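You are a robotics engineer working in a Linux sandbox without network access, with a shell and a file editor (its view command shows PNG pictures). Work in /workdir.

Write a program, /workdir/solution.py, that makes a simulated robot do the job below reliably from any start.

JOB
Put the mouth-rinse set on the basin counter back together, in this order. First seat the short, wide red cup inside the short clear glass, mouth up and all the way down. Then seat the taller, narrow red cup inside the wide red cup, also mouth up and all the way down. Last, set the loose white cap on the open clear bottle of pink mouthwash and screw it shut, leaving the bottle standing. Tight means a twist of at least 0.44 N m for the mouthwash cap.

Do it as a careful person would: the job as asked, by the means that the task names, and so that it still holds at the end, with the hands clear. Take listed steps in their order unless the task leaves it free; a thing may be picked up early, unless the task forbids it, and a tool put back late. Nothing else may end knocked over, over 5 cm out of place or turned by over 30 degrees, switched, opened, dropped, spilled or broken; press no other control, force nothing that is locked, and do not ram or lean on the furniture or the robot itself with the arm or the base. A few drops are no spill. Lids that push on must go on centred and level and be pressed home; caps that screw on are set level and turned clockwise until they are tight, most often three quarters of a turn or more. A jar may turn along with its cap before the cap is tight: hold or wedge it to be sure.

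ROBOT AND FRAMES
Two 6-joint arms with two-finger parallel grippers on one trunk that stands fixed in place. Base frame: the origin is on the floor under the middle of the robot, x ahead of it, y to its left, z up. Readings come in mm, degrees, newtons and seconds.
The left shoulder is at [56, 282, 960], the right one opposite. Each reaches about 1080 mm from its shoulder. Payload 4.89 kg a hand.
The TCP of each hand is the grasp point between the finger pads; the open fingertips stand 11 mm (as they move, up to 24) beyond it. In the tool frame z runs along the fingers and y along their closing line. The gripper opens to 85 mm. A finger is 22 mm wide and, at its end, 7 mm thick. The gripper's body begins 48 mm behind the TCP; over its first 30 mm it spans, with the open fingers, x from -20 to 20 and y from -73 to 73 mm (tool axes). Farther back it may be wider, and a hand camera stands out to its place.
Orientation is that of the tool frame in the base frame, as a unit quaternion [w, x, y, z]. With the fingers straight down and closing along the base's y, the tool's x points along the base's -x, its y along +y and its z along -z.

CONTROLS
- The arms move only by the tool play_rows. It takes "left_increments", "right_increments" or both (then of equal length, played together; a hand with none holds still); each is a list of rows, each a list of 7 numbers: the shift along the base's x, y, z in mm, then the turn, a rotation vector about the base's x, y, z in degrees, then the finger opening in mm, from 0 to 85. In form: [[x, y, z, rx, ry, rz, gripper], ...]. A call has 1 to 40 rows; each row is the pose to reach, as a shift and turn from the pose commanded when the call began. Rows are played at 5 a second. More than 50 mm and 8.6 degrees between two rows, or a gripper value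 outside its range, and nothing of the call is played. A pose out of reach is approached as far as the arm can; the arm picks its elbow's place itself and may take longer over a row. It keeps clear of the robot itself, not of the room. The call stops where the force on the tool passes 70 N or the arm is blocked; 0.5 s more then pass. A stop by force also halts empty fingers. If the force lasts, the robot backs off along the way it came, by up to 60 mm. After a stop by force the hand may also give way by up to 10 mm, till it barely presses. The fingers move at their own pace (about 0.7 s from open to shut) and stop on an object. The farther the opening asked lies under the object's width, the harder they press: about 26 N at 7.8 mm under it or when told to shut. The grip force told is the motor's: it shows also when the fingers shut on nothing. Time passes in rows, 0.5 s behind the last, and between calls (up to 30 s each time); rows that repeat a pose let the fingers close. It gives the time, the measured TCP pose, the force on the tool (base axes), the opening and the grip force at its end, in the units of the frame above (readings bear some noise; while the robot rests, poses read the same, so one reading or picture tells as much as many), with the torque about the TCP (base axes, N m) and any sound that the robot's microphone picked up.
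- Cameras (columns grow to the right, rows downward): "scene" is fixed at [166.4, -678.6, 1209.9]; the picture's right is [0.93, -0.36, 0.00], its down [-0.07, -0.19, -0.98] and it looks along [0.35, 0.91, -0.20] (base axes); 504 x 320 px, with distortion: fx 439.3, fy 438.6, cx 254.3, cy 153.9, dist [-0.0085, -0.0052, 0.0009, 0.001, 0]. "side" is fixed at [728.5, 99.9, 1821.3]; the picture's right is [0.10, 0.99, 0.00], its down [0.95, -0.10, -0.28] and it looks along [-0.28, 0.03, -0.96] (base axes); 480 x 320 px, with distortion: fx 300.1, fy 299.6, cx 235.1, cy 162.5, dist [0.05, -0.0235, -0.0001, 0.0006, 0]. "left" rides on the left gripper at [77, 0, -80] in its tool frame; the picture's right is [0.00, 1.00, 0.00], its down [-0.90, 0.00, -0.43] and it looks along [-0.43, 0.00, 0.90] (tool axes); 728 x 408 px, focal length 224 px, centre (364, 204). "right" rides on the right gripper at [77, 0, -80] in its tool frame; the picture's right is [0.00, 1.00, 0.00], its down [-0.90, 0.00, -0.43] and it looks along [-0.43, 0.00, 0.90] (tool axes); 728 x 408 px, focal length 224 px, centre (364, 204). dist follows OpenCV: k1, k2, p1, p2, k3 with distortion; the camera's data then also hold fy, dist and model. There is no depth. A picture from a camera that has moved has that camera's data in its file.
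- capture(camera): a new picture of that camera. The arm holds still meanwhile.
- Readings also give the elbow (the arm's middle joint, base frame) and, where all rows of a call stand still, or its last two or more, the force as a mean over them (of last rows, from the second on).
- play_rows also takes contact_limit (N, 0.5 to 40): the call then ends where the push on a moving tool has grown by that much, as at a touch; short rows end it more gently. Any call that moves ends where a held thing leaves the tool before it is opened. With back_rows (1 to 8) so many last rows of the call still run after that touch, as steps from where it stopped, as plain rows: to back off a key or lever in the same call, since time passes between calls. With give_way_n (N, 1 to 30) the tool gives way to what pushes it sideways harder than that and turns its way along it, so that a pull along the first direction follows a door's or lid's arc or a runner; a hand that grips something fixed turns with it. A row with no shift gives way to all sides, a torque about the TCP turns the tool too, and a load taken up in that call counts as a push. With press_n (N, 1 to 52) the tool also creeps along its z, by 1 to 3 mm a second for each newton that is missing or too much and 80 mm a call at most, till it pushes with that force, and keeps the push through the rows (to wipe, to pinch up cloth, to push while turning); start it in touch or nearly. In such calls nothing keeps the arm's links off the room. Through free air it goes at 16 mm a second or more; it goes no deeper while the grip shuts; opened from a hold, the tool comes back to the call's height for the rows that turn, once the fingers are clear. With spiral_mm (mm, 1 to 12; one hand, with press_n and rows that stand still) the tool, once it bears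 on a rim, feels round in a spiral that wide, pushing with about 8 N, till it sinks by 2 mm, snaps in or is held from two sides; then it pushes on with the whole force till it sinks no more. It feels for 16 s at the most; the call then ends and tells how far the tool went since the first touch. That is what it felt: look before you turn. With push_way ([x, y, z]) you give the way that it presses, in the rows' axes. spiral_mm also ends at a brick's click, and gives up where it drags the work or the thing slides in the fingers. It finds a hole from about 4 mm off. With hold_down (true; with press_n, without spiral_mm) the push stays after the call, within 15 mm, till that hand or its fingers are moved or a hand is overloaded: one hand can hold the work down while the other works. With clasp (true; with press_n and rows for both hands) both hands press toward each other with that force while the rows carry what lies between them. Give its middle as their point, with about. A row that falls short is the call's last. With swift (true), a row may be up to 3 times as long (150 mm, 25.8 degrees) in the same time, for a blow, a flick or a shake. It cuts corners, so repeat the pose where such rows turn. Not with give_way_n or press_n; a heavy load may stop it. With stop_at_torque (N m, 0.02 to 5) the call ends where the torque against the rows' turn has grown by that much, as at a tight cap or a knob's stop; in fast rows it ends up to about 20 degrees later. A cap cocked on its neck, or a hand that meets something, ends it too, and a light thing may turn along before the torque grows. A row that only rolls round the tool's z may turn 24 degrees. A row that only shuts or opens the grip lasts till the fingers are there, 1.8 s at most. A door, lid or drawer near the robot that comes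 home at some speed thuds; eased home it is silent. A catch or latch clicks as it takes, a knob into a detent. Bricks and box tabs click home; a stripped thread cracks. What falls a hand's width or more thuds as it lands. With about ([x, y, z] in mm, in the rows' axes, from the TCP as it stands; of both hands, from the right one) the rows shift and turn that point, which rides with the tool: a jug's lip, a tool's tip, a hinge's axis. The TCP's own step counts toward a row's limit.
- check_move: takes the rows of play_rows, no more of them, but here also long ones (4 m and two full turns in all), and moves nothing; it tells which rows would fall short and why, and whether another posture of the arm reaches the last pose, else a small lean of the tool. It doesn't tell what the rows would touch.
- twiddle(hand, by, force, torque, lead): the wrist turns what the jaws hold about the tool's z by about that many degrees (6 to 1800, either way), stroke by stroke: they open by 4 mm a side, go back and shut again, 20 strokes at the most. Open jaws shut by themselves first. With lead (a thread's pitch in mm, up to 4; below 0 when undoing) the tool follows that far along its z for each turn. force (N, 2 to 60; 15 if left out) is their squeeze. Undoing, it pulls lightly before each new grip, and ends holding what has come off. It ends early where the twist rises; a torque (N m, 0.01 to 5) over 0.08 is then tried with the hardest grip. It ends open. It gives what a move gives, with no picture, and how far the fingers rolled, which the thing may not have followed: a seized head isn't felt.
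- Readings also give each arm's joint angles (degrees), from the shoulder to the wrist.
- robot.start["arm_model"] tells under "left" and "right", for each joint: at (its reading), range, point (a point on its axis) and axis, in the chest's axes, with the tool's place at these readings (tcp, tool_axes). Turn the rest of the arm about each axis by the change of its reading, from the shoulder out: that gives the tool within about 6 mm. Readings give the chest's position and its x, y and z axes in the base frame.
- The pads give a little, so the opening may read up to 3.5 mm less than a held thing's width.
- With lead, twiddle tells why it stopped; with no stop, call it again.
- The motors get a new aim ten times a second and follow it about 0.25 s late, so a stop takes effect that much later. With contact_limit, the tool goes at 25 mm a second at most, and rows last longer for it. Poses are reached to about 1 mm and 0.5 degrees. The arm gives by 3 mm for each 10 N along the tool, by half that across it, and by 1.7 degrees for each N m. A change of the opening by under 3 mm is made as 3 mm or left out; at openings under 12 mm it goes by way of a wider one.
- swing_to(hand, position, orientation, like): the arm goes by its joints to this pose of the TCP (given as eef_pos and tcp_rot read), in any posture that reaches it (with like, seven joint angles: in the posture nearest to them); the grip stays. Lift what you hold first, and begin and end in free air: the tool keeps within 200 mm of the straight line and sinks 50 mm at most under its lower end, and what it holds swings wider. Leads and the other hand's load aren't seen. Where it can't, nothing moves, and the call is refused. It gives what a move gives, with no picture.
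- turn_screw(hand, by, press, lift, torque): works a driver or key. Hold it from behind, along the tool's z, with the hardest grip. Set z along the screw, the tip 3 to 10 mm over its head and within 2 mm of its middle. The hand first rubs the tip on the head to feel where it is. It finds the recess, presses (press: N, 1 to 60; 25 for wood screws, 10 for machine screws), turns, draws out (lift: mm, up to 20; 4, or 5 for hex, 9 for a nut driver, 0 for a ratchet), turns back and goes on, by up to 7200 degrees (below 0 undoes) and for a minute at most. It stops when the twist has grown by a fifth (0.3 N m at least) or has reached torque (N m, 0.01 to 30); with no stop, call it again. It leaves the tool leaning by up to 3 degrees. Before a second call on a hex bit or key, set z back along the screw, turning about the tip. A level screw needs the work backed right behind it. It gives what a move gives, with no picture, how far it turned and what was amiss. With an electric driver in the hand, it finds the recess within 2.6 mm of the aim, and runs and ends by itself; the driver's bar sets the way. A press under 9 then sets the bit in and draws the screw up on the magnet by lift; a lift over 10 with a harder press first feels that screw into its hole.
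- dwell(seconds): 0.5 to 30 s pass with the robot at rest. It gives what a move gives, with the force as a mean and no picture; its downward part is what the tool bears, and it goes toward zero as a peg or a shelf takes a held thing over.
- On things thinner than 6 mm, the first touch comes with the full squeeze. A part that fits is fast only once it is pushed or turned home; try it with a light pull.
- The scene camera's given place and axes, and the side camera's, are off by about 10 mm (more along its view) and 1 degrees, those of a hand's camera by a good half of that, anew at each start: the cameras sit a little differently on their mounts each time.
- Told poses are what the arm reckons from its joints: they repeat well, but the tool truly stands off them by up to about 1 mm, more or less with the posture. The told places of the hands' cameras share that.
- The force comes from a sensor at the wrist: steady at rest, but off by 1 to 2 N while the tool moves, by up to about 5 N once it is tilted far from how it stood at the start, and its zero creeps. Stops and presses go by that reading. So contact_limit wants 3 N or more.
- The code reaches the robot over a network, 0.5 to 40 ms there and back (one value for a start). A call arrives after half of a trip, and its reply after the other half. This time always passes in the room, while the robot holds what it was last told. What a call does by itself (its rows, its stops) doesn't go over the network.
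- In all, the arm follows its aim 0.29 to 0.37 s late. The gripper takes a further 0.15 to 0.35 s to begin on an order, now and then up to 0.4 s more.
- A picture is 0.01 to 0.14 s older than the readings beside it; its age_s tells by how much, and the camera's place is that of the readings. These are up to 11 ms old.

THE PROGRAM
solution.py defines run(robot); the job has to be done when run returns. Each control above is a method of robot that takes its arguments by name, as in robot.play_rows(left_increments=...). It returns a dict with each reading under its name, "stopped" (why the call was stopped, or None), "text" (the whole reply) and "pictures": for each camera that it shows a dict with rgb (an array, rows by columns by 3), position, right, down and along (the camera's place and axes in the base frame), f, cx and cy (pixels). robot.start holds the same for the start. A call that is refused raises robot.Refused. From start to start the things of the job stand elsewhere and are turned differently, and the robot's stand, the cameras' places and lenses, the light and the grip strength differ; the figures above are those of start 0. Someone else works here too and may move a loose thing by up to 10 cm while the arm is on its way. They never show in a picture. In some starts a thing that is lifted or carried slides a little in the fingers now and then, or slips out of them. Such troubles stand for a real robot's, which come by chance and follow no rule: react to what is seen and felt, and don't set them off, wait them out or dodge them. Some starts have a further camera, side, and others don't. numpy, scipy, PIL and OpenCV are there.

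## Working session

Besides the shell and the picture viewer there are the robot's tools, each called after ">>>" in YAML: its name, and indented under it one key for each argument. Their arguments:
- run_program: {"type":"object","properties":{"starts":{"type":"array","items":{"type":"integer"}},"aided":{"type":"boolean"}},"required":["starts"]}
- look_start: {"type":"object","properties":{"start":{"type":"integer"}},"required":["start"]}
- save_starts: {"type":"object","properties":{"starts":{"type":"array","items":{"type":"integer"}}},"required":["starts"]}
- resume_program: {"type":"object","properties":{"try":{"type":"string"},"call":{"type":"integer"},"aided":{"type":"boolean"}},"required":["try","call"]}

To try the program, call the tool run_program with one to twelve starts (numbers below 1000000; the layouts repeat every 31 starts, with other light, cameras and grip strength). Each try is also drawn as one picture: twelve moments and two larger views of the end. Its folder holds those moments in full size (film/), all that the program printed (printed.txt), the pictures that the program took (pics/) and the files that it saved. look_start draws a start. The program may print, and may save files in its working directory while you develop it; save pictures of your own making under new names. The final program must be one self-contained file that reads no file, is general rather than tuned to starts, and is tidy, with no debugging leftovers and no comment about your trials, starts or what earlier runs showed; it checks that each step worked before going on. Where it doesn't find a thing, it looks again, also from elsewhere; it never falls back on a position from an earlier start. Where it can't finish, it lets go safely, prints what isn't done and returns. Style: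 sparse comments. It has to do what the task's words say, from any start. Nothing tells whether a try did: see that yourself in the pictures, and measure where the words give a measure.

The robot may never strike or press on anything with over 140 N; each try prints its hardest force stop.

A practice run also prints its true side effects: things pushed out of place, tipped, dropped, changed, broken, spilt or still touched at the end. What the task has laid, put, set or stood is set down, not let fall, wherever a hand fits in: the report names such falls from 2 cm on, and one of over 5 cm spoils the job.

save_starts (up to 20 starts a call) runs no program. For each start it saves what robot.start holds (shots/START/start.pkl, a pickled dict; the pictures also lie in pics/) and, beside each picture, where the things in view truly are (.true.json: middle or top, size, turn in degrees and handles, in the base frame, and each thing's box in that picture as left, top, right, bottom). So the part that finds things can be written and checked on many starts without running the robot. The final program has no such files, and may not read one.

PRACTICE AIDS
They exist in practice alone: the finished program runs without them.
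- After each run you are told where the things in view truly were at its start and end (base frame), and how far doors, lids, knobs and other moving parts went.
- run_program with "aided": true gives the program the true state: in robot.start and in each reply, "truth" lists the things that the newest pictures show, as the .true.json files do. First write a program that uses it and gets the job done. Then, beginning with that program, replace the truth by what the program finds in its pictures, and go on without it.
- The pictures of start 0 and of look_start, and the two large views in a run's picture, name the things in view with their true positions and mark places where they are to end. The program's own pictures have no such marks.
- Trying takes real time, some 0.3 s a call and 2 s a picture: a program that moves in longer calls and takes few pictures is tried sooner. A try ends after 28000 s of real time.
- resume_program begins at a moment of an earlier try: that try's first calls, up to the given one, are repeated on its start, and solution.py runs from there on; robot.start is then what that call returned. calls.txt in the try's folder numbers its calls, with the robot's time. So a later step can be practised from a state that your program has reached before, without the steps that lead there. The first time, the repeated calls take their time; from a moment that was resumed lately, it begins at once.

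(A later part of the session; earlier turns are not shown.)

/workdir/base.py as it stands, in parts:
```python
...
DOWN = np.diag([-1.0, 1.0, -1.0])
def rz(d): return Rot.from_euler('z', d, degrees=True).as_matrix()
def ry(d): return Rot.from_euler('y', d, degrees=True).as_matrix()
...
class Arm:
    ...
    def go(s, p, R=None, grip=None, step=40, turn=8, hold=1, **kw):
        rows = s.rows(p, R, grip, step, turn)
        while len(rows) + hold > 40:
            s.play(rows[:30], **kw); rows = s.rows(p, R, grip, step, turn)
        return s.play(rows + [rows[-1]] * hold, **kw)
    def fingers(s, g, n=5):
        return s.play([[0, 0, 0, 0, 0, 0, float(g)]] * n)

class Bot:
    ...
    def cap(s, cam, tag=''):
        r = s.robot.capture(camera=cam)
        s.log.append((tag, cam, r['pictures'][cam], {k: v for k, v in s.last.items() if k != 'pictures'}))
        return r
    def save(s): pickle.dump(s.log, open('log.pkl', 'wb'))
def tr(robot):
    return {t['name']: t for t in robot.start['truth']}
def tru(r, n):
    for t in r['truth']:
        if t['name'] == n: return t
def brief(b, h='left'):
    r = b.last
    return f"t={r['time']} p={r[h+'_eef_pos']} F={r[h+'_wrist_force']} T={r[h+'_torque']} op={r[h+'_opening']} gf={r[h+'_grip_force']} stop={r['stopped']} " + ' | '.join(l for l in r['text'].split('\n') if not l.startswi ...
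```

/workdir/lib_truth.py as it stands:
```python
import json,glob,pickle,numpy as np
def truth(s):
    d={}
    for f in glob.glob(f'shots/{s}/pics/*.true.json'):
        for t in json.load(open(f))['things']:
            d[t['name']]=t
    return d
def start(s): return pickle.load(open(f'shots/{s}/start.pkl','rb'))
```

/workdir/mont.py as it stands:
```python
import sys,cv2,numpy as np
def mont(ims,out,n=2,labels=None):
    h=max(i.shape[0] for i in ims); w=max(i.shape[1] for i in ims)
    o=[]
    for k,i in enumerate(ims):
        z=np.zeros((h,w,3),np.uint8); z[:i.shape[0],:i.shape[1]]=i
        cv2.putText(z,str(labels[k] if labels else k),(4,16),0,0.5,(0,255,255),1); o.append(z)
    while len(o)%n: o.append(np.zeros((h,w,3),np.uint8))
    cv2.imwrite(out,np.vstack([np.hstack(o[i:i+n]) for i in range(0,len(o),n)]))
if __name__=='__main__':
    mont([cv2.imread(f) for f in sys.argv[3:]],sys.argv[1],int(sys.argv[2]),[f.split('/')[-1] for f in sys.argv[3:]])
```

>>> run_program:
  starts: [0]
  aided: true

```text
start 0: the program ran to its end; ended at 71 s after 53 calls; force stops 0; side effects: rinse cup is still touched; picture: runs/003_start0/film.png
truly, at the start (base frame, mm): wide rinse cup middle [457.0, 0.0, 849.0], turned -113.0 degrees; cup glass top [669.0, 32.0, 829.0], turned -151.0 degrees; tall rinse cup middle [370.0, -20.0, 858.0], turned 135.0 degrees; rinse cup top [457.0, 0.0, 828.0], turned -113.0 degrees; mouthwash bottle middle [780.0, 21.0, 922.0], turned -90.0 degrees; foam soap pump middle [823.0, -165.0, 980.0], slid to -0.0 (shut 0.0, open 7.0); foam soap pump collar middle [826.0, -162.0, 949.0], turned -90.0 degrees; short glass middle [669.0, 32.0, 857.0], turned -151.0 degrees; mouthwash cap middle [400.0, 150.0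, 844.0], turned -90.0 degrees; foam soap dispenser middle [826.0, -162.0, 883.0], turned -90.0 degrees; sprayer head middle [417.0, 671.0, 1083.0], turned -128.0 degrees; faucet lever middle [790.0, 325.0, 928.0], turned to -0.0 degrees (shut 0.0, open 28.0); face wash pump middle [833.0, 120.0, 1021.0], slid to -0.0 (shut 0.0, open 8.0); face wash pump collar middle [837.0, 119.0, 989.0], turned -18.0 degrees; bathroom cleaner trigger middle [434.0, 691.0, 1075.0], turned to -0.0 degrees (shut 0.0, open 20.0)
truly, at the end (base frame, mm): wide rinse cup middle [669.0, 30.0, 854.0], turned -105.0 degrees; cup glass top [669.0, 31.0, 829.0], turned -152.0 degrees; tall rinse cup middle [670.0, 32.0, 946.0], turned 134.0 degrees; rinse cup top [669.0, 30.0, 833.0], turned -105.0 degrees; mouthwash bottle middle [780.0, 21.0, 922.0], turned -90.0 degrees; short glass middle [669.0, 31.0, 857.0], turned -152.0 degrees; face wash pump middle [833.0, 120.0, 1021.0], slid to -0.0 (shut 0.0, open 8.0); face wash pump collar middle [837.0, 119.0, 989.0], turned -18.0 degrees; face wash bottle middle [837.0, 119.0, 905.0], turned -18.0 degrees; foam soap pump middle [823.0, -165.0, 980.0], slid to -0.0 (shut 0.0, open 7.0); foam soap pump collar middle [826.0, -162.0, 949.0], turned -90.0 degrees; foam soap dispenser middle [826.0, -162.0, 883.0], turned -90.0 degrees; faucet lever middle [790.0, 325.0, 928.0], turned to -0.0 degrees (shut 0.0, open 28.0); mouthwash cap middle [400.0, 150.0, 844.0], turned -90.0 degrees; faucet temperature swivel middle [807.0, 325.0, 899.0], turned to -0.0 degrees (shut -45.0, open 45.0); drain lift rod middle [848.0, 325.0, 863.0], slid to -0.0 (shut 0.0, open 22.0)
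truly, parts that move: foam soap pump slides from 0 (shut) to 7 (open) mm: -0 at the start, -0 to -0 on the way, -0 at the end; faucet lever turns from 0 (shut) to 28 (open) degrees: -0 at the start, -0 to -0 on the way, -0 at the end; face wash pump slides from 0 (shut) to 8 (open) mm: -0 at the start, -0 to -0 on the way, -0 at the end; bathroom cleaner trigger turns from 0 (shut) to 20 (open) degrees: -0 at the start, -0 to -0 on the way, -0 at the end; faucet temperature swivel turns from -45 (shut) to 45 (open) degrees: -0 at the start, -0 to -0 on the way, -0 at the end; drain lift rod slides from 0 (shut) to 22 (open) mm: -0 at the start, -0 to -0 on the way, -0 at the end; flush lever turns from 0 (shut) to 30 (open) degrees: -0 at the start, -0 to -0 on the way, -0 at the end; paper holder arm turns from 0 (shut) to 90 (open) degrees: 0 at the start, 0 to 0 on the way, 0 at the end
, 879.0]}
t=42.6 p=[369.9, -20.0, 896.2] F=[-1.0, 0.6, 1.7] T=[-0.07, -0.12, 0.02] op=5.1 gf=0.1 stop=None 
14 t=44.7 p=[369.9, -20.1, 896.7] F=[-0.6, 0.0, 1.9] T=[0.0, -0.06, 0.01] op=13.1 gf=0.1 stop=None 
17 t=46.3 p=[369.9, -20.1, 896.7] F=[-0.5, 0.2, 3.1] T=[-0.01, -0.07, 0.01] op=16.8 gf=0.1 stop=None 
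20 t=47.9 p=[370.0, -20.1, 896.7] F=[-0.8, 0.6, 3.1] T=[-0.1, -0.1, 0.0] op=20.0 gf=0.0 stop=None 
23 t=49.6 p=[369.9, -20.1, 896.6] F=[-0.8, 0.3, 2.9] T=[-0.02, -0.11, 0.02] op=22.7 gf=0.0 stop=None 
26 t=51.2 p=[369.9, -20.1, 896.5] F=[-0.6, 0.5, 3.3] T=[-0.06, -0.09, 0.02] op=23.7 gf=0.1 stop=None 
30 t=57.6 p=[369.9, -20.1, 896.6] F=[-0.7, 0.4, 0.3] T=[-0.06, -0.1, 0.01] op=25.3 gf=0.1 stop=None 
{'name': 'tall rinse cup', 'centre': [370.0, -20.0, 858.0], 'size': [44.0, 44.0, 68.0], 'yaw': 134.0, 'tilt': 0, 'foot_top_z': [824.0, 892.0]}
t=59.5 p=[370.1, -20.0, 984.8] F=[-0.4, 0.6, -0.8] T=[-0.08, -0.05, 0.0] op=25.6 gf=0.2 stop=None 
{'name': 'tall rinse cup', 'centre': [371.0, -20.0, 946.0], 'size': [44.0, 44.0, 68.0], 'yaw': 135.0, 'tilt': 1, 'foot_top_z': [912.0, 981.0]}
t=62.5 p=[668.7, 31.7, 984.9] F=[-0.3, 0.2, -0.1] T=[-0.02, -0.04, 0.01] op=25.6 gf=0.0 stop=None 
{'name': 'tall rinse cup', 'centre': [669.0, 32.0, 946.0], 'size': [44.0, 44.0, 68.0], 'yaw': 135.0, 'tilt': 1, 'foot_top_z': [912.0, 981.0]}
t=64.4 p=[669.1, 31.5, 916.5] F=[-0.1, 0.9, 0.2] T=[-0.14, -0.01, 0.0] op=25.6 gf=0.0 stop=None 
STOP left stopped in row 8 (left hand): the force on the tool changed by as much as was asked; the commanded pose now lies on the row's line, as far along as the tool got
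t=66.5 p=[669.5, 31.9, 905.5] F=[-0.6, 0.5, 1.5] T=[-0.1, -0.08, 0.01] op=25.9 gf=0.0 stop=stopped in row 8 (left hand): the force on the tool changed by as much as was asked; the commanded pose now lies on the row's line, as far along as the tool got stopped in row 8 (left hand): the force on the tool changed by as much as was asked; the commanded pose now lies on the row's line, as far along as the tool got
{'name': 'tall rinse cup', 'centre': [670.0, 32.0, 867.0], 'size': [44.0, 44.0, 68.0], 'yaw': 135.0, 'tilt': 0, 'foot_top_z': [833.0, 902.0]}
t=69.8 p=[669.4, 31.8, 905.5] F=[-0.5, 0.5, 1.4] T=[-0.1, -0.08, 0.01] op=12.0 gf=0.1 stop=None 
t=71.5 p=[669.0, 32.0, 985.0] F=[0.0, 0.5, -0.8] T=[-0.08, -0.01, 0.01] op=12.0 gf=0.0 stop=None 
{'name': 'tall rinse cup', 'centre': [670.0, 32.0, 946.0], 'size': [44.0, 44.0, 68.0], 'yaw': 134.0, 'tilt': 0, 'foot_top_z': [912.0, 981.0]}
```

```bash
cd /workdir; head -24 runs/003_start0/printed.txt; ls runs/003_start0/pics; python3 mont.py v/a.png 3 $(ls runs/003_start0/pics/*.png | tail -n +5)
```

```text
t=8.3 p=[526.4, 32.7, 877.5] F=[-0.5, 0.4, 0.1] T=[-0.05, -0.07, 0.02] op=5.6 gf=0.2 stop=None 
25 t=10.5 p=[526.4, 32.7, 877.9] F=[0.2, 0.8, 1.4] T=[-0.06, 0.01, 0.01] op=24.8 gf=0.1 stop=None 
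28 t=12.1 p=[526.3, 32.7, 877.9] F=[-0.2, 0.7, 0.4] T=[-0.09, -0.03, 0.01] op=28.0 gf=0.0 stop=None 
31 t=13.8 p=[526.3, 32.7, 877.6] F=[-0.2, 0.5, 0.3] T=[-0.06, -0.02, 0.02] op=31.7 gf=0.1 stop=None 
34 t=16.0 p=[526.4, 32.7, 877.8] F=[0.1, 0.3, 0.3] T=[-0.03, 0.02, 0.01] op=34.4 gf=0.1 stop=None 
37 t=17.6 p=[526.4, 32.7, 877.8] F=[0.1, 0.7, 0.0] T=[-0.1, 0.02, 0.02] op=36.0 gf=0.1 stop=None 
40 t=19.7 p=[526.4, 32.7, 877.8] F=[-0.3, 0.6, 0.4] T=[-0.07, -0.04, 0.01] op=42.9 gf=0.0 stop=None 
44 t=21.3 p=[526.4, 32.7, 877.8] F=[-0.3, 0.2, 0.2] T=[-0.02, -0.04, 0.01] op=42.9 gf=0.0 stop=None 
{'name': 'wide rinse cup', 'centre': [526.0, 32.0, 851.0], 'size': [54.0, 54.0, 50.0], 'yaw': -110.0, 'tilt': 1, 'foot_top_z': [825.0, 877.0]}
t=23.4 p=[526.1, 31.7, 984.8] F=[-0.2, 0.6, -0.9] T=[-0.08, -0.05, 0.01] op=42.9 gf=0.0 stop=None 
{'name': 'wide rinse cup', 'centre': [526.0, 30.0, 958.0], 'size': [54.0, 54.0, 50.0], 'yaw': -110.0, 'tilt': 2, 'foot_top_z': [931.0, 984.0]}
t=25.2 p=[668.9, 32.2, 984.4] F=[-0.5, 0.2, -0.2] T=[-0.02, -0.06, 0.0] op=42.9 gf=0.0 stop=None 
{'name': 'wide rinse cup', 'centre': [669.0, 31.0, 957.0], 'size': [54.0, 54.0, 50.0], 'yaw': -110.0, 'tilt': 2, 'foot_top_z': [931.0, 983.0]}
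t=27.3 p=[669.3, 31.8, 899.5] F=[0.0, 0.2, -0.1] T=[-0.04, 0.01, 0.01] op=42.9 gf=0.1 stop=None 
STOP left stopped in row 12 (left hand): the force on the tool changed by as much as was asked; the commanded pose now lies on the row's line, as far along as the tool got
t=30.1 p=[669.2, 31.6, 883.5] F=[-1.1, 0.8, 4.4] T=[-0.04, -0.01, 0.05] op=54.7 gf=0.0 stop=stopped in row 12 (left hand): the force on the tool changed by as much as was asked; the commanded pose now lies on the row's line, as far along as the tool got stopped in row 12 (left hand): the force on the tool changed by as much as was asked; the commanded pose now lies on the row's line, as far along as the tool got
{'name': 'wide rinse cup', 'centre': [670.0, 29.0, 855.0], 'size': [54.0, 54.0, 50.0], 'yaw': -107.0, 'tilt': 1, 'foot_top_z': [829.0, 880.0]}
t=33.0 p=[668.6, 31.9, 881.9] F=[-0.2, 0.8, 0.1] T=[-0.11, -0.02, 0.01] op=12.0 gf=0.1 stop=None 
t=35.0 p=[668.8, 31.8, 985.2] F=[0.0, 0.2, -0.8] T=[-0.03, 0.0, -0.01] op=12.0 gf=0.0 stop=None 
{'name': 'wide rinse cup', 'centre': [669.0, 31.0, 854.0], 'size': [54.0, 54.0, 50.0], 'yaw': -105.0, 'tilt': 0, 'foot_top_z': [829.0, 879.0]}
t=42.6 p=[369.9, -20.0, 896.2] F=[-1.0, 0.6, 1.7] T=[-0.07, -0.12, 0.02] op=5.1 gf=0.1 stop=None 
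14 t=44.7 p=[369.9, -20.1, 896.7] F=[-0.6, 0.0, 1.9] T=[0.0, -0.06, 0.01] op=13.1 gf=0.1 stop=None 
17 t=46.3 p=[369.9, -20.1, 896.7] F=[-0.5, 0.2, 3.1] T=[-0.01, -0.07, 0.01] op=16.8 gf=0.1 stop=None 
20 t=47.9 p=[370.0, -20.1, 896.7] F=[-0.8, 0.6, 3.1] T=[-0.1, -0.1, 0.0] op=20.0 gf=0.0 stop=None 
000_left.json
000_left.png
000_right.json
000_right.png
000_scene.json
000_scene.png
000_side.json
000_side.png
003_left.json
003_left.png
006_left.json
006_left.png
019_left.json
019_left.png
021_left.json
021_left.png
022_scene.json
022_scene.png
024_left.json
024_left.png
028_left.json
028_left.png
029_scene.json
029_scene.png
032_left.json
032_left.png
036_left.json
036_left.png
038_left.json
038_left.png
050_left.json
050_left.png
052_left.json
052_left.png
053_scene.json
053_scene.png
055_left.json
055_left.png
059_left.json
059_left.png
060_scene.json
060_scene.png
063_left.json
063_left.png
```

View /workdir/v/a.png

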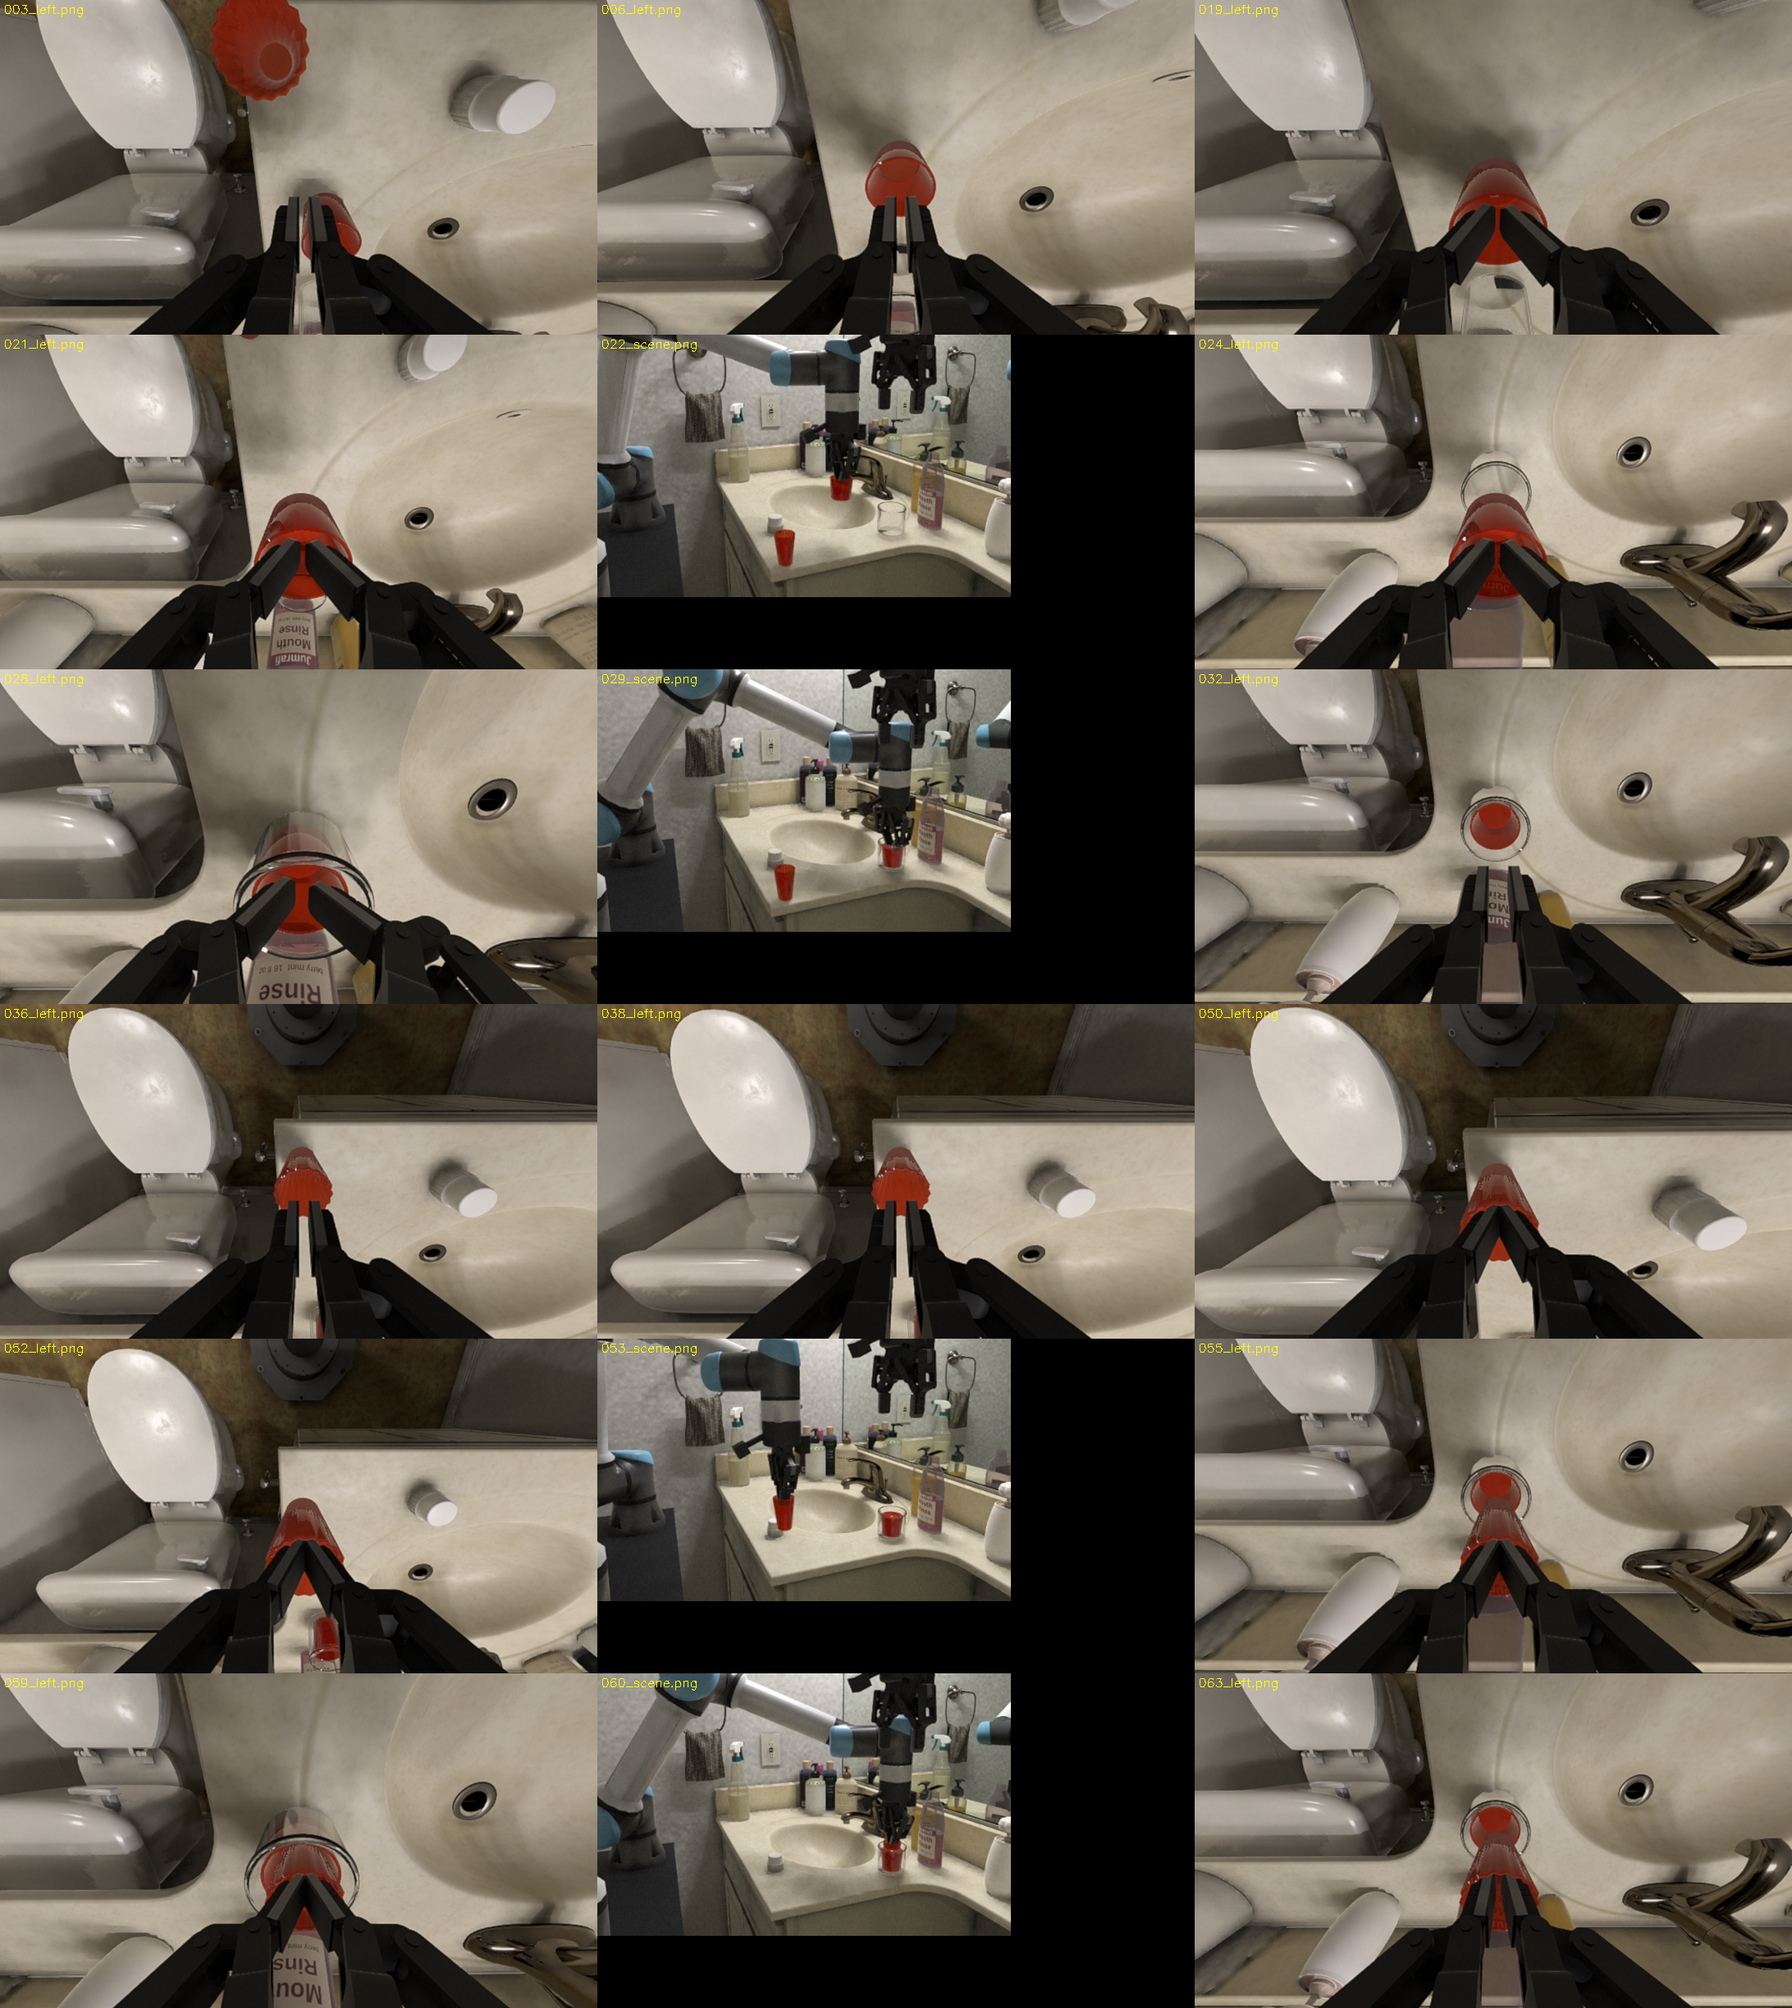

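```bash
cd /workdir; cat > kin.py <<'E'
import numpy as np
from scipy.spatial.transform import Rotation as Rot
from scipy.optimize import least_squares
def fk(m,q,chest=np.array([0,0,960.])):
    R=np.eye(3); t=np.zeros(3); pts=[]
    for i in range(7):
        a=np.array(m['axis'][i]); p=np.array(m['point'][i])
        pts.append(R@p+t+chest)
        Ri=Rot.from_rotvec(a*np.radians(q[i]-m['at'][i])).as_matrix()
        t=R@(p-Ri@p)+t; R=R@Ri
    return R@np.array(m['tcp'])+t+chest, R@np.array(m['tool_axes']).T, np.array(pts)
def ik(m,p,R,q0):
    idx=[0,1,3,4,5,6]
    def f(x):
        q=np.zeros(7); q[idx]=x
        a,B,_=fk(m,q)
        return np.r_[a-p,200*Rot.from_matrix(B@R.T).as_rotvec()]
    r=least_squares(f,np.array(q0,float)[idx])
    q=np.zeros(7); q[idx]=r.x
    return q,r.cost
E
python3 -c "
from kin import *
from lib_truth import *
from base import *
np.set_printoptions(precision=0,suppress=True,linewidth=150)
M=start(0)['arm_model']
for h in ['right','left']:
  m=M[h]
  for p in [(780,21,945),(830,-166,945),(720,-20,945),(620,-20,945),(600,-200,1100)]:
    R=ry(-90)@DOWN
    for q0 in [[20,10,0,90,200,110,0],[20,10,0,90,20,-110,170],[20,10,0,90,20,-110,-170]]:
        q,c=ik(m,np.array(p,float),R,q0)
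        print(h,p,q,round(c),fk(m,q)[2][3:].round().tolist())
print(ry(-90)@DOWN)
"

```

```text
right (780, 21, 945) [ 31.  64.   0.  75. 230. 121.  -0.] 0 [[385.0, -218.0, 1144.0], [603.0, -88.0, 845.0], [538.0, 21.0, 845.0], [638.0, 21.0, 945.0]]
right (780, 21, 945) [  31.   46.    0.   76.   32. -121.  180.] 0 [[319.0, -257.0, 1255.0], [603.0, -88.0, 1045.0], [538.0, 21.0, 1045.0], [638.0, 21.0, 945.0]]
right (780, 21, 945) [  31.   46.    0.   76.   32. -121. -180.] 0 [[319.0, -257.0, 1255.0], [603.0, -88.0, 1045.0], [538.0, 21.0, 1045.0], [638.0, 21.0, 945.0]]
right (830, -166, 945) [ 12.  59.   0.  89. 238. 102.  -0.] 0 [[414.0, -334.0, 1179.0], [615.0, -290.0, 845.0], [588.0, -166.0, 845.0], [688.0, -166.0, 945.0]]
right (830, -166, 945) [  12.   39.    0.   90.   39. -102.  180.] 0 [[318.0, -356.0, 1292.0], [615.0, -290.0, 1045.0], [588.0, -166.0, 1045.0], [688.0, -166.0, 945.0]]
right (830, -166, 945) [  12.   39.    0.   90.   39. -102. -180.] 0 [[318.0, -356.0, 1292.0], [615.0, -290.0, 1045.0], [588.0, -166.0, 1045.0], [688.0, -166.0, 945.0]]
right (720, -20, 945) [ 30.  59.   0.  91. 239. 120.  -0.] 0 [[369.0, -231.0, 1182.0], [542.0, -130.0, 845.0], [478.0, -20.0, 845.0], [578.0, -20.0, 945.0]]
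right (720, -20, 945) [  30.   38.    0.   92.   40. -120.  180.] 0 [[282.0, -282.0, 1295.0], [542.0, -130.0, 1045.0], [478.0, -20.0, 1045.0], [578.0, -20.0, 945.0]]
right (720, -20, 945) [  30.   38.    0.   92.   40. -120. -180.] 0 [[282.0, -282.0, 1295.0], [542.0, -130.0, 1045.0], [478.0, -20.0, 1045.0], [578.0, -20.0, 945.0]]
right (620, -20, 945) [ 36.  54.   0. 104. 248. 126.  -0.] 0 [[334.0, -210.0, 1208.0], [453.0, -122.0, 845.0], [378.0, -20.0, 845.0], [478.0, -20.0, 945.0]]
right (620, -20, 945) [  36.   31.    0.  105.   45. -126.  180.] 0 [[232.0, -285.0, 1325.0], [453.0, -122.0, 1045.0], [378.0, -20.0, 1045.0], [478.0, -20.0, 945.0]]
right (620, -20, 945) [  36.   31.    0.  105.   45. -126. -180.] 0 [[232.0, -285.0, 1325.0], [453.0, -122.0, 1045.0], [378.0, -20.0, 1045.0], [478.0, -20.0, 945.0]]
right (600, -200, 1100) [ 15.  23.   0. 130. 243. 105.  -0.] 0 [[221.0, -369.0, 1350.0], [391.0, -322.0, 1000.0], [358.0, -200.0, 1000.0], [458.0, -200.0, 1100.0]]
right (600, -200, 1100) [  15.   -0.    0.  118.   28. -105.  180.] 0 [[58.0, -413.0, 1385.0], [391.0, -323.0, 1200.0], [358.0, -200.0, 1200.0], [458.0, -200.0, 1100.0]]
right (600, -200, 1100) [  15.   -0.    0.  118.   28. -105. -180.] 0 [[58.0, -413.0, 1385.0], [391.0, -323.0, 1200.0], [358.0, -200.0, 1200.0], [458.0, -200.0, 1100.0]]
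left (780, 21, 945) [ 27.  62.   0.  82. 234. 117.  -0.] 0 [[390.0, 241.0, 1160.0], [596.0, 134.0, 845.0], [538.0, 21.0, 845.0], [638.0, 21.0, 945.0]]
left (780, 21, 945) [  27.   43.    0.   83.   35. -117.  180.] 0 [[313.0, 281.0, 1272.0], [596.0, 134.0, 1045.0], [538.0, 21.0, 1045.0], [638.0, 21.0, 945.0]]
left (780, 21, 945) [  27.   43.    0.   83.   35. -117. -180.] 0 [[313.0, 281.0, 1272.0], [596.0, 134.0, 1045.0], [538.0, 21.0, 1045.0], [638.0, 21.0, 945.0]]
left (830, -166, 945) [ 38.  83.   0.  32. 205. 128.  -0.] 0 [[387.0, 154.0, 1011.0], [666.0, -66.0, 845.0], [588.0, -166.0, 845.0], [688.0, -166.0, 945.0]]
left (830, -166, 945) [  38.   68.    0.   34.   11. -128.  180.] 0 [[364.0, 172.0, 1122.0], [666.0, -66.0, 1045.0], [588.0, -166.0, 1045.0], [688.0, -166.0, 945.0]]
left (830, -166, 945) [  38.   68.    0.   34.   11. -128. -180.] 0 [[364.0, 172.0, 1122.0], [666.0, -66.0, 1045.0], [588.0, -166.0, 1045.0], [688.0, -166.0, 945.0]]
left (720, -20, 945) [ 34.  61.   0.  85. 236. 124.  -0.] 0 [[364.0, 209.0, 1169.0], [548.0, 86.0, 845.0], [478.0, -20.0, 845.0], [578.0, -20.0, 945.0]]
left (720, -20, 945) [  34.   41.    0.   86.   37. -124.  180.] 0 [[288.0, 259.0, 1281.0], [548.0, 86.0, 1045.0], [478.0, -20.0, 1045.0], [578.0, -20.0, 945.0]]
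left (720, -20, 945) [  34.   41.    0.   86.   37. -124. -180.] 0 [[288.0, 259.0, 1281.0], [548.0, 86.0, 1045.0], [478.0, -20.0, 1045.0], [578.0, -20.0, 945.0]]
left (620, -20, 945) [ 40.  56.   0.  98. 244. 130.  -0.] 0 [[326.0, 189.0, 1197.0], [459.0, 78.0, 845.0], [378.0, -20.0, 845.0], [478.0, -20.0, 945.0]]
left (620, -20, 945) [  40.   34.    0.   99.   43. -130.  180.] 0 [[239.0, 262.0, 1312.0], [459.0, 77.0, 1045.0], [378.0, -20.0, 1045.0], [478.0, -20.0, 945.0]]
left (620, -20, 945) [  40.   34.    0.   99.   43. -130. -180.] 0 [[239.0, 262.0, 1312.0], [459.0, 77.0, 1045.0], [378.0, -20.0, 1045.0], [478.0, -20.0, 945.0]]
left (600, -200, 1100) [ 53.  54.   0.  68. 212. 143.  -0.] 0 [[261.0, 141.0, 1210.0], [459.0, -124.0, 1000.0], [358.0, -200.0, 1000.0], [458.0, -200.0, 1100.0]]
left (600, -200, 1100) [  53.   43.    0.   58.   11. -143.  180.] 0 [[228.0, 185.0, 1271.0], [459.0, -124.0, 1200.0], [358.0, -200.0, 1200.0], [458.0, -200.0, 1100.0]]
left (600, -200, 1100) [  53.   43.    0.   58.   11. -143. -180.] 0 [[228.0, 185.0, 1271.0], [459.0, -124.0, 1200.0], [358.0, -200.0, 1200.0], [458.0, -200.0, 1100.0]]
[[-0.  0.  1.]
 [ 0.  1.  0.]
 [-1.  0. -0.]]
```

```bash
cd /workdir; cat > e3.py <<'E'
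def run(robot):
    b = Bot(robot); L = b.left; R = b.right
    n = 'mouthwash cap'
    c = tr(robot)[n]['centre']
    L.go([c[0], c[1], 930], DOWN, grip=70)
    c = tru(b.cap('left', n), n)['centre']
    L.go([c[0], c[1], 930], DOWN)
    c = tru(b.cap('left', n), n)['centre']
    L.go([c[0], c[1], 851], DOWN, step=20)
    L.fingers(0); print(brief(b))
    L.go([c[0], c[1], 1120], DOWN); print(brief(b))
    print(tru(b.cap('left', n), n))
    m = 'mouthwash bottle'
    H = rz(30) @ ry(-85) @ DOWN
    R.go([620, -200, 1100], H); print(brief(b, 'right'), b.last['right_joint angles'])
    t = np.array(tru(b.cap('right', m), m)['centre']); t[2] = 945
    R.go(t - 90 * H[:, 2] + [0, 0, 40], H)
    R.go(t - 90 * H[:, 2], H); print(brief(b, 'right'), b.last['right_joint angles'])
    t = np.array(tru(b.cap('right', m), m)['centre']); t[2] = 945
    R.go(t - 90 * H[:, 2], H)
    R.go(t + 2 * H[:, 2], H, step=10, contact_limit=4); print(brief(b, 'right'), b.last['right_joint angles'])
    b.cap('right', m)
    R.fingers(0); print(brief(b, 'right'))
    print(tru(b.cap('right', m), m))
    L.go([t[0], t[1], 1120], DOWN); print(brief(b))
    b.cap('left', n)
    L.go([t[0], t[1], 1060], DOWN); print(brief(b))
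    b.cap('left', n); b.cap('right', n); b.cap('scene')
    r = L.go([t[0], t[1], 1015], DOWN, step=2, contact_limit=4); print(brief(b))
    r = b.cap('right', n); print(tru(r, n), tru(r, m))
    b.save()
E
cat base.py e3.py > solution.py
```

```text
(no output)
```

>>> run_program:
  starts: [0]
  aided: true

```text
start 0: the program ran to its end; ended at 32 s after 26 calls; force stops 0; side effects: mouthwash is still touched; mouthwash/cap is still touched; picture: runs/004_start0/film.png
truly, at the start (base frame, mm): wide rinse cup middle [457.0, 0.0, 849.0], turned -113.0 degrees; cup glass top [669.0, 32.0, 829.0], turned -151.0 degrees; tall rinse cup middle [370.0, -20.0, 858.0], turned 135.0 degrees; rinse cup top [457.0, 0.0, 828.0], turned -113.0 degrees; mouthwash bottle middle [780.0, 21.0, 922.0], turned -90.0 degrees; foam soap pump middle [823.0, -165.0, 980.0], slid to -0.0 (shut 0.0, open 7.0); foam soap pump collar middle [826.0, -162.0, 949.0], turned -90.0 degrees; short glass middle [669.0, 32.0, 857.0], turned -151.0 degrees; mouthwash cap middle [400.0, 150.0, 844.0], turned -90.0 degrees; foam soap dispenser middle [826.0, -162.0, 883.0], turned -90.0 degrees; sprayer head middle [417.0, 671.0, 1083.0], turned -128.0 degrees; faucet lever middle [790.0, 325.0, 928.0], turned to -0.0 degrees (shut 0.0, open 28.0); face wash pump middle [833.0, 120.0, 1021.0], slid to -0.0 (shut 0.0, open 8.0); face wash pump collar middle [837.0, 119.0, 989.0], turned -18.0 degrees; bathroom cleaner trigger middle [434.0, 691.0, 1075.0], turned to -0.0 degrees (shut 0.0, open 20.0)
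truly, at the end (base frame, mm): wide rinse cup middle [457.0, 0.0, 849.0], turned -113.0 degrees; cup glass top [669.0, 32.0, 829.0], turned -151.0 degrees; tall rinse cup middle [370.0, -20.0, 858.0], turned 135.0 degrees; rinse cup top [457.0, 0.0, 828.0], turned -113.0 degrees; mouthwash bottle middle [780.0, 21.0, 923.0], turned -90.0 degrees; mouthwash cap middle [780.0, 21.0, 1031.0], turned -100.0 degrees; face wash pump middle [833.0, 120.0, 1021.0], slid to -0.0 (shut 0.0, open 8.0); face wash pump collar middle [837.0, 119.0, 989.0], turned -18.0 degrees; face wash bottle middle [837.0, 119.0, 905.0], turned -18.0 degrees; short glass middle [669.0, 32.0, 857.0], turned -151.0 degrees; foam soap pump collar middle [826.0, -162.0, 949.0], turned -90.0 degrees; foam soap pump middle [823.0, -165.0, 980.0], slid to -0.0 (shut 0.0, open 7.0); foam soap dispenser middle [826.0, -162.0, 883.0], turned -90.0 degrees; faucet lever middle [790.0, 325.0, 928.0], turned to -0.0 degrees (shut 0.0, open 28.0); faucet temperature swivel middle [807.0, 325.0, 899.0], turned to -0.0 degrees (shut -45.0, open 45.0); drain lift rod middle [848.0, 325.0, 863.0], slid to -0.0 (shut 0.0, open 22.0)
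truly, parts that move: foam soap pump slides from 0 (shut) to 7 (open) mm: -0 at the start, -0 to -0 on the way, -0 at the end; faucet lever turns from 0 (shut) to 28 (open) degrees: -0 at the start, -0 to -0 on the way, -0 at the end; face wash pump slides from 0 (shut) to 8 (open) mm: -0 at the start, -0 to -0 on the way, -0 at the end; bathroom cleaner trigger turns from 0 (shut) to 20 (open) degrees: -0 at the start, -0 to -0 on the way, -0 at the end; faucet temperature swivel turns from -45 (shut) to 45 (open) degrees: -0 at the start, -0 to -0 on the way, -0 at the end; drain lift rod slides from 0 (shut) to 22 (open) mm: -0 at the start, -0 to -0 on the way, -0 at the end
t=7.6 p=[399.9, 149.6, 851.5] F=[-0.2, 0.2, 0.6] T=[-0.04, -0.03, 0.01] op=41.9 gf=26.1 stop=None 
t=9.8 p=[399.7, 150.5, 1119.9] F=[-0.2, 0.0, -0.3] T=[0.0, -0.04, 0.0] op=41.3 gf=24.0 stop=None 
{'name': 'mouthwash cap', 'centre': [400.0, 150.0, 1115.0], 'size': [42.0, 41.0, 40.0], 'yaw': -99.0, 'tilt': 0, 'foot_top_z': [1094.0, 1135.0]}
t=13.1 p=[619.9, -200.1, 1100.2] F=[-2.9, 3.1, 0.4] T=[-0.15, 0.04, -0.56] op=85.1 gf=0.1 stop=None  [-5.7, 18.6, 0.0, 131.9, 234.3, 54.5, -3.7]
t=16.2 p=[702.1, -24.5, 952.9] F=[-2.5, 3.8, 0.9] T=[-0.21, 0.11, -0.65] op=85.1 gf=0.2 stop=None  [17.4, 50.2, 0.0, 105.7, 240.8, 77.9, -1.0]
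t=21.8 p=[781.4, 22.2, 944.7] F=[-2.9, 3.0, 1.0] T=[-0.21, 0.12, -0.58] op=85.1 gf=0.0 stop=None  [19.3, 57.5, 0.0, 87.9, 230.2, 79.2, -0.9]
t=23.8 p=[781.6, 22.0, 944.6] F=[-1.9, 2.7, 1.0] T=[-0.17, 0.13, -0.51] op=67.2 gf=26.1 stop=None 
{'name': 'mouthwash bottle', 'centre': [780.0, 21.0, 923.0], 'size': [78.0, 45.0, 197.0], 'yaw': -90.0, 'tilt': 0, 'foot_top_z': [824.0, 1021.0]}
t=27.0 p=[780.0, 21.7, 1119.0] F=[-0.4, 0.8, 0.1] T=[-0.12, -0.05, 0.01] op=41.3 gf=24.5 stop=None 
t=28.2 p=[779.6, 20.8, 1061.4] F=[0.0, 0.4, 0.3] T=[-0.07, 0.01, 0.01] op=41.3 gf=24.8 stop=None 
STOP left stopped in row 16 (left hand): the force on the tool changed by as much as was asked; the commanded pose now lies on the row's line, as far along as the tool got
t=31.9 p=[779.9, 21.2, 1035.9] F=[-0.6, 1.0, 0.8] T=[-0.13, -0.04, 0.04] op=41.3 gf=24.4 stop=stopped in row 16 (left hand): the force on the tool changed by as much as was asked; the commanded pose now lies on the row's line, as far along as the tool got stopped in row 16 (left hand): the force on the tool changed by as much as was asked; the commanded pose now lies on the row's line, as far along as the tool got
{'name': 'mouthwash cap', 'centre': [780.0, 21.0, 1031.0], 'size': [42.0, 41.0, 40.0], 'yaw': -100.0, 'tilt': 0, 'foot_top_z': [1010.0, 1051.0]} {'name': 'mouthwash bottle', 'centre': [780.0, 21.0, 923.0], 'size': [78.0, 45.0, 197.0], 'yaw': -90.0, 'tilt': 0, 'foot_top_z': [824.0, 1021.0]}
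```

```bash
cd /workdir; tail -5 runs/004_start0/calls.txt; python3 mont.py v/a.png 2 $(ls runs/004_start0/pics/*.png | tail -n 10)
```

```text
22 28.2 s capture
23 28.3 s capture
24 28.3 s capture
25 31.9 s play_rows
26 31.9 s capture
```

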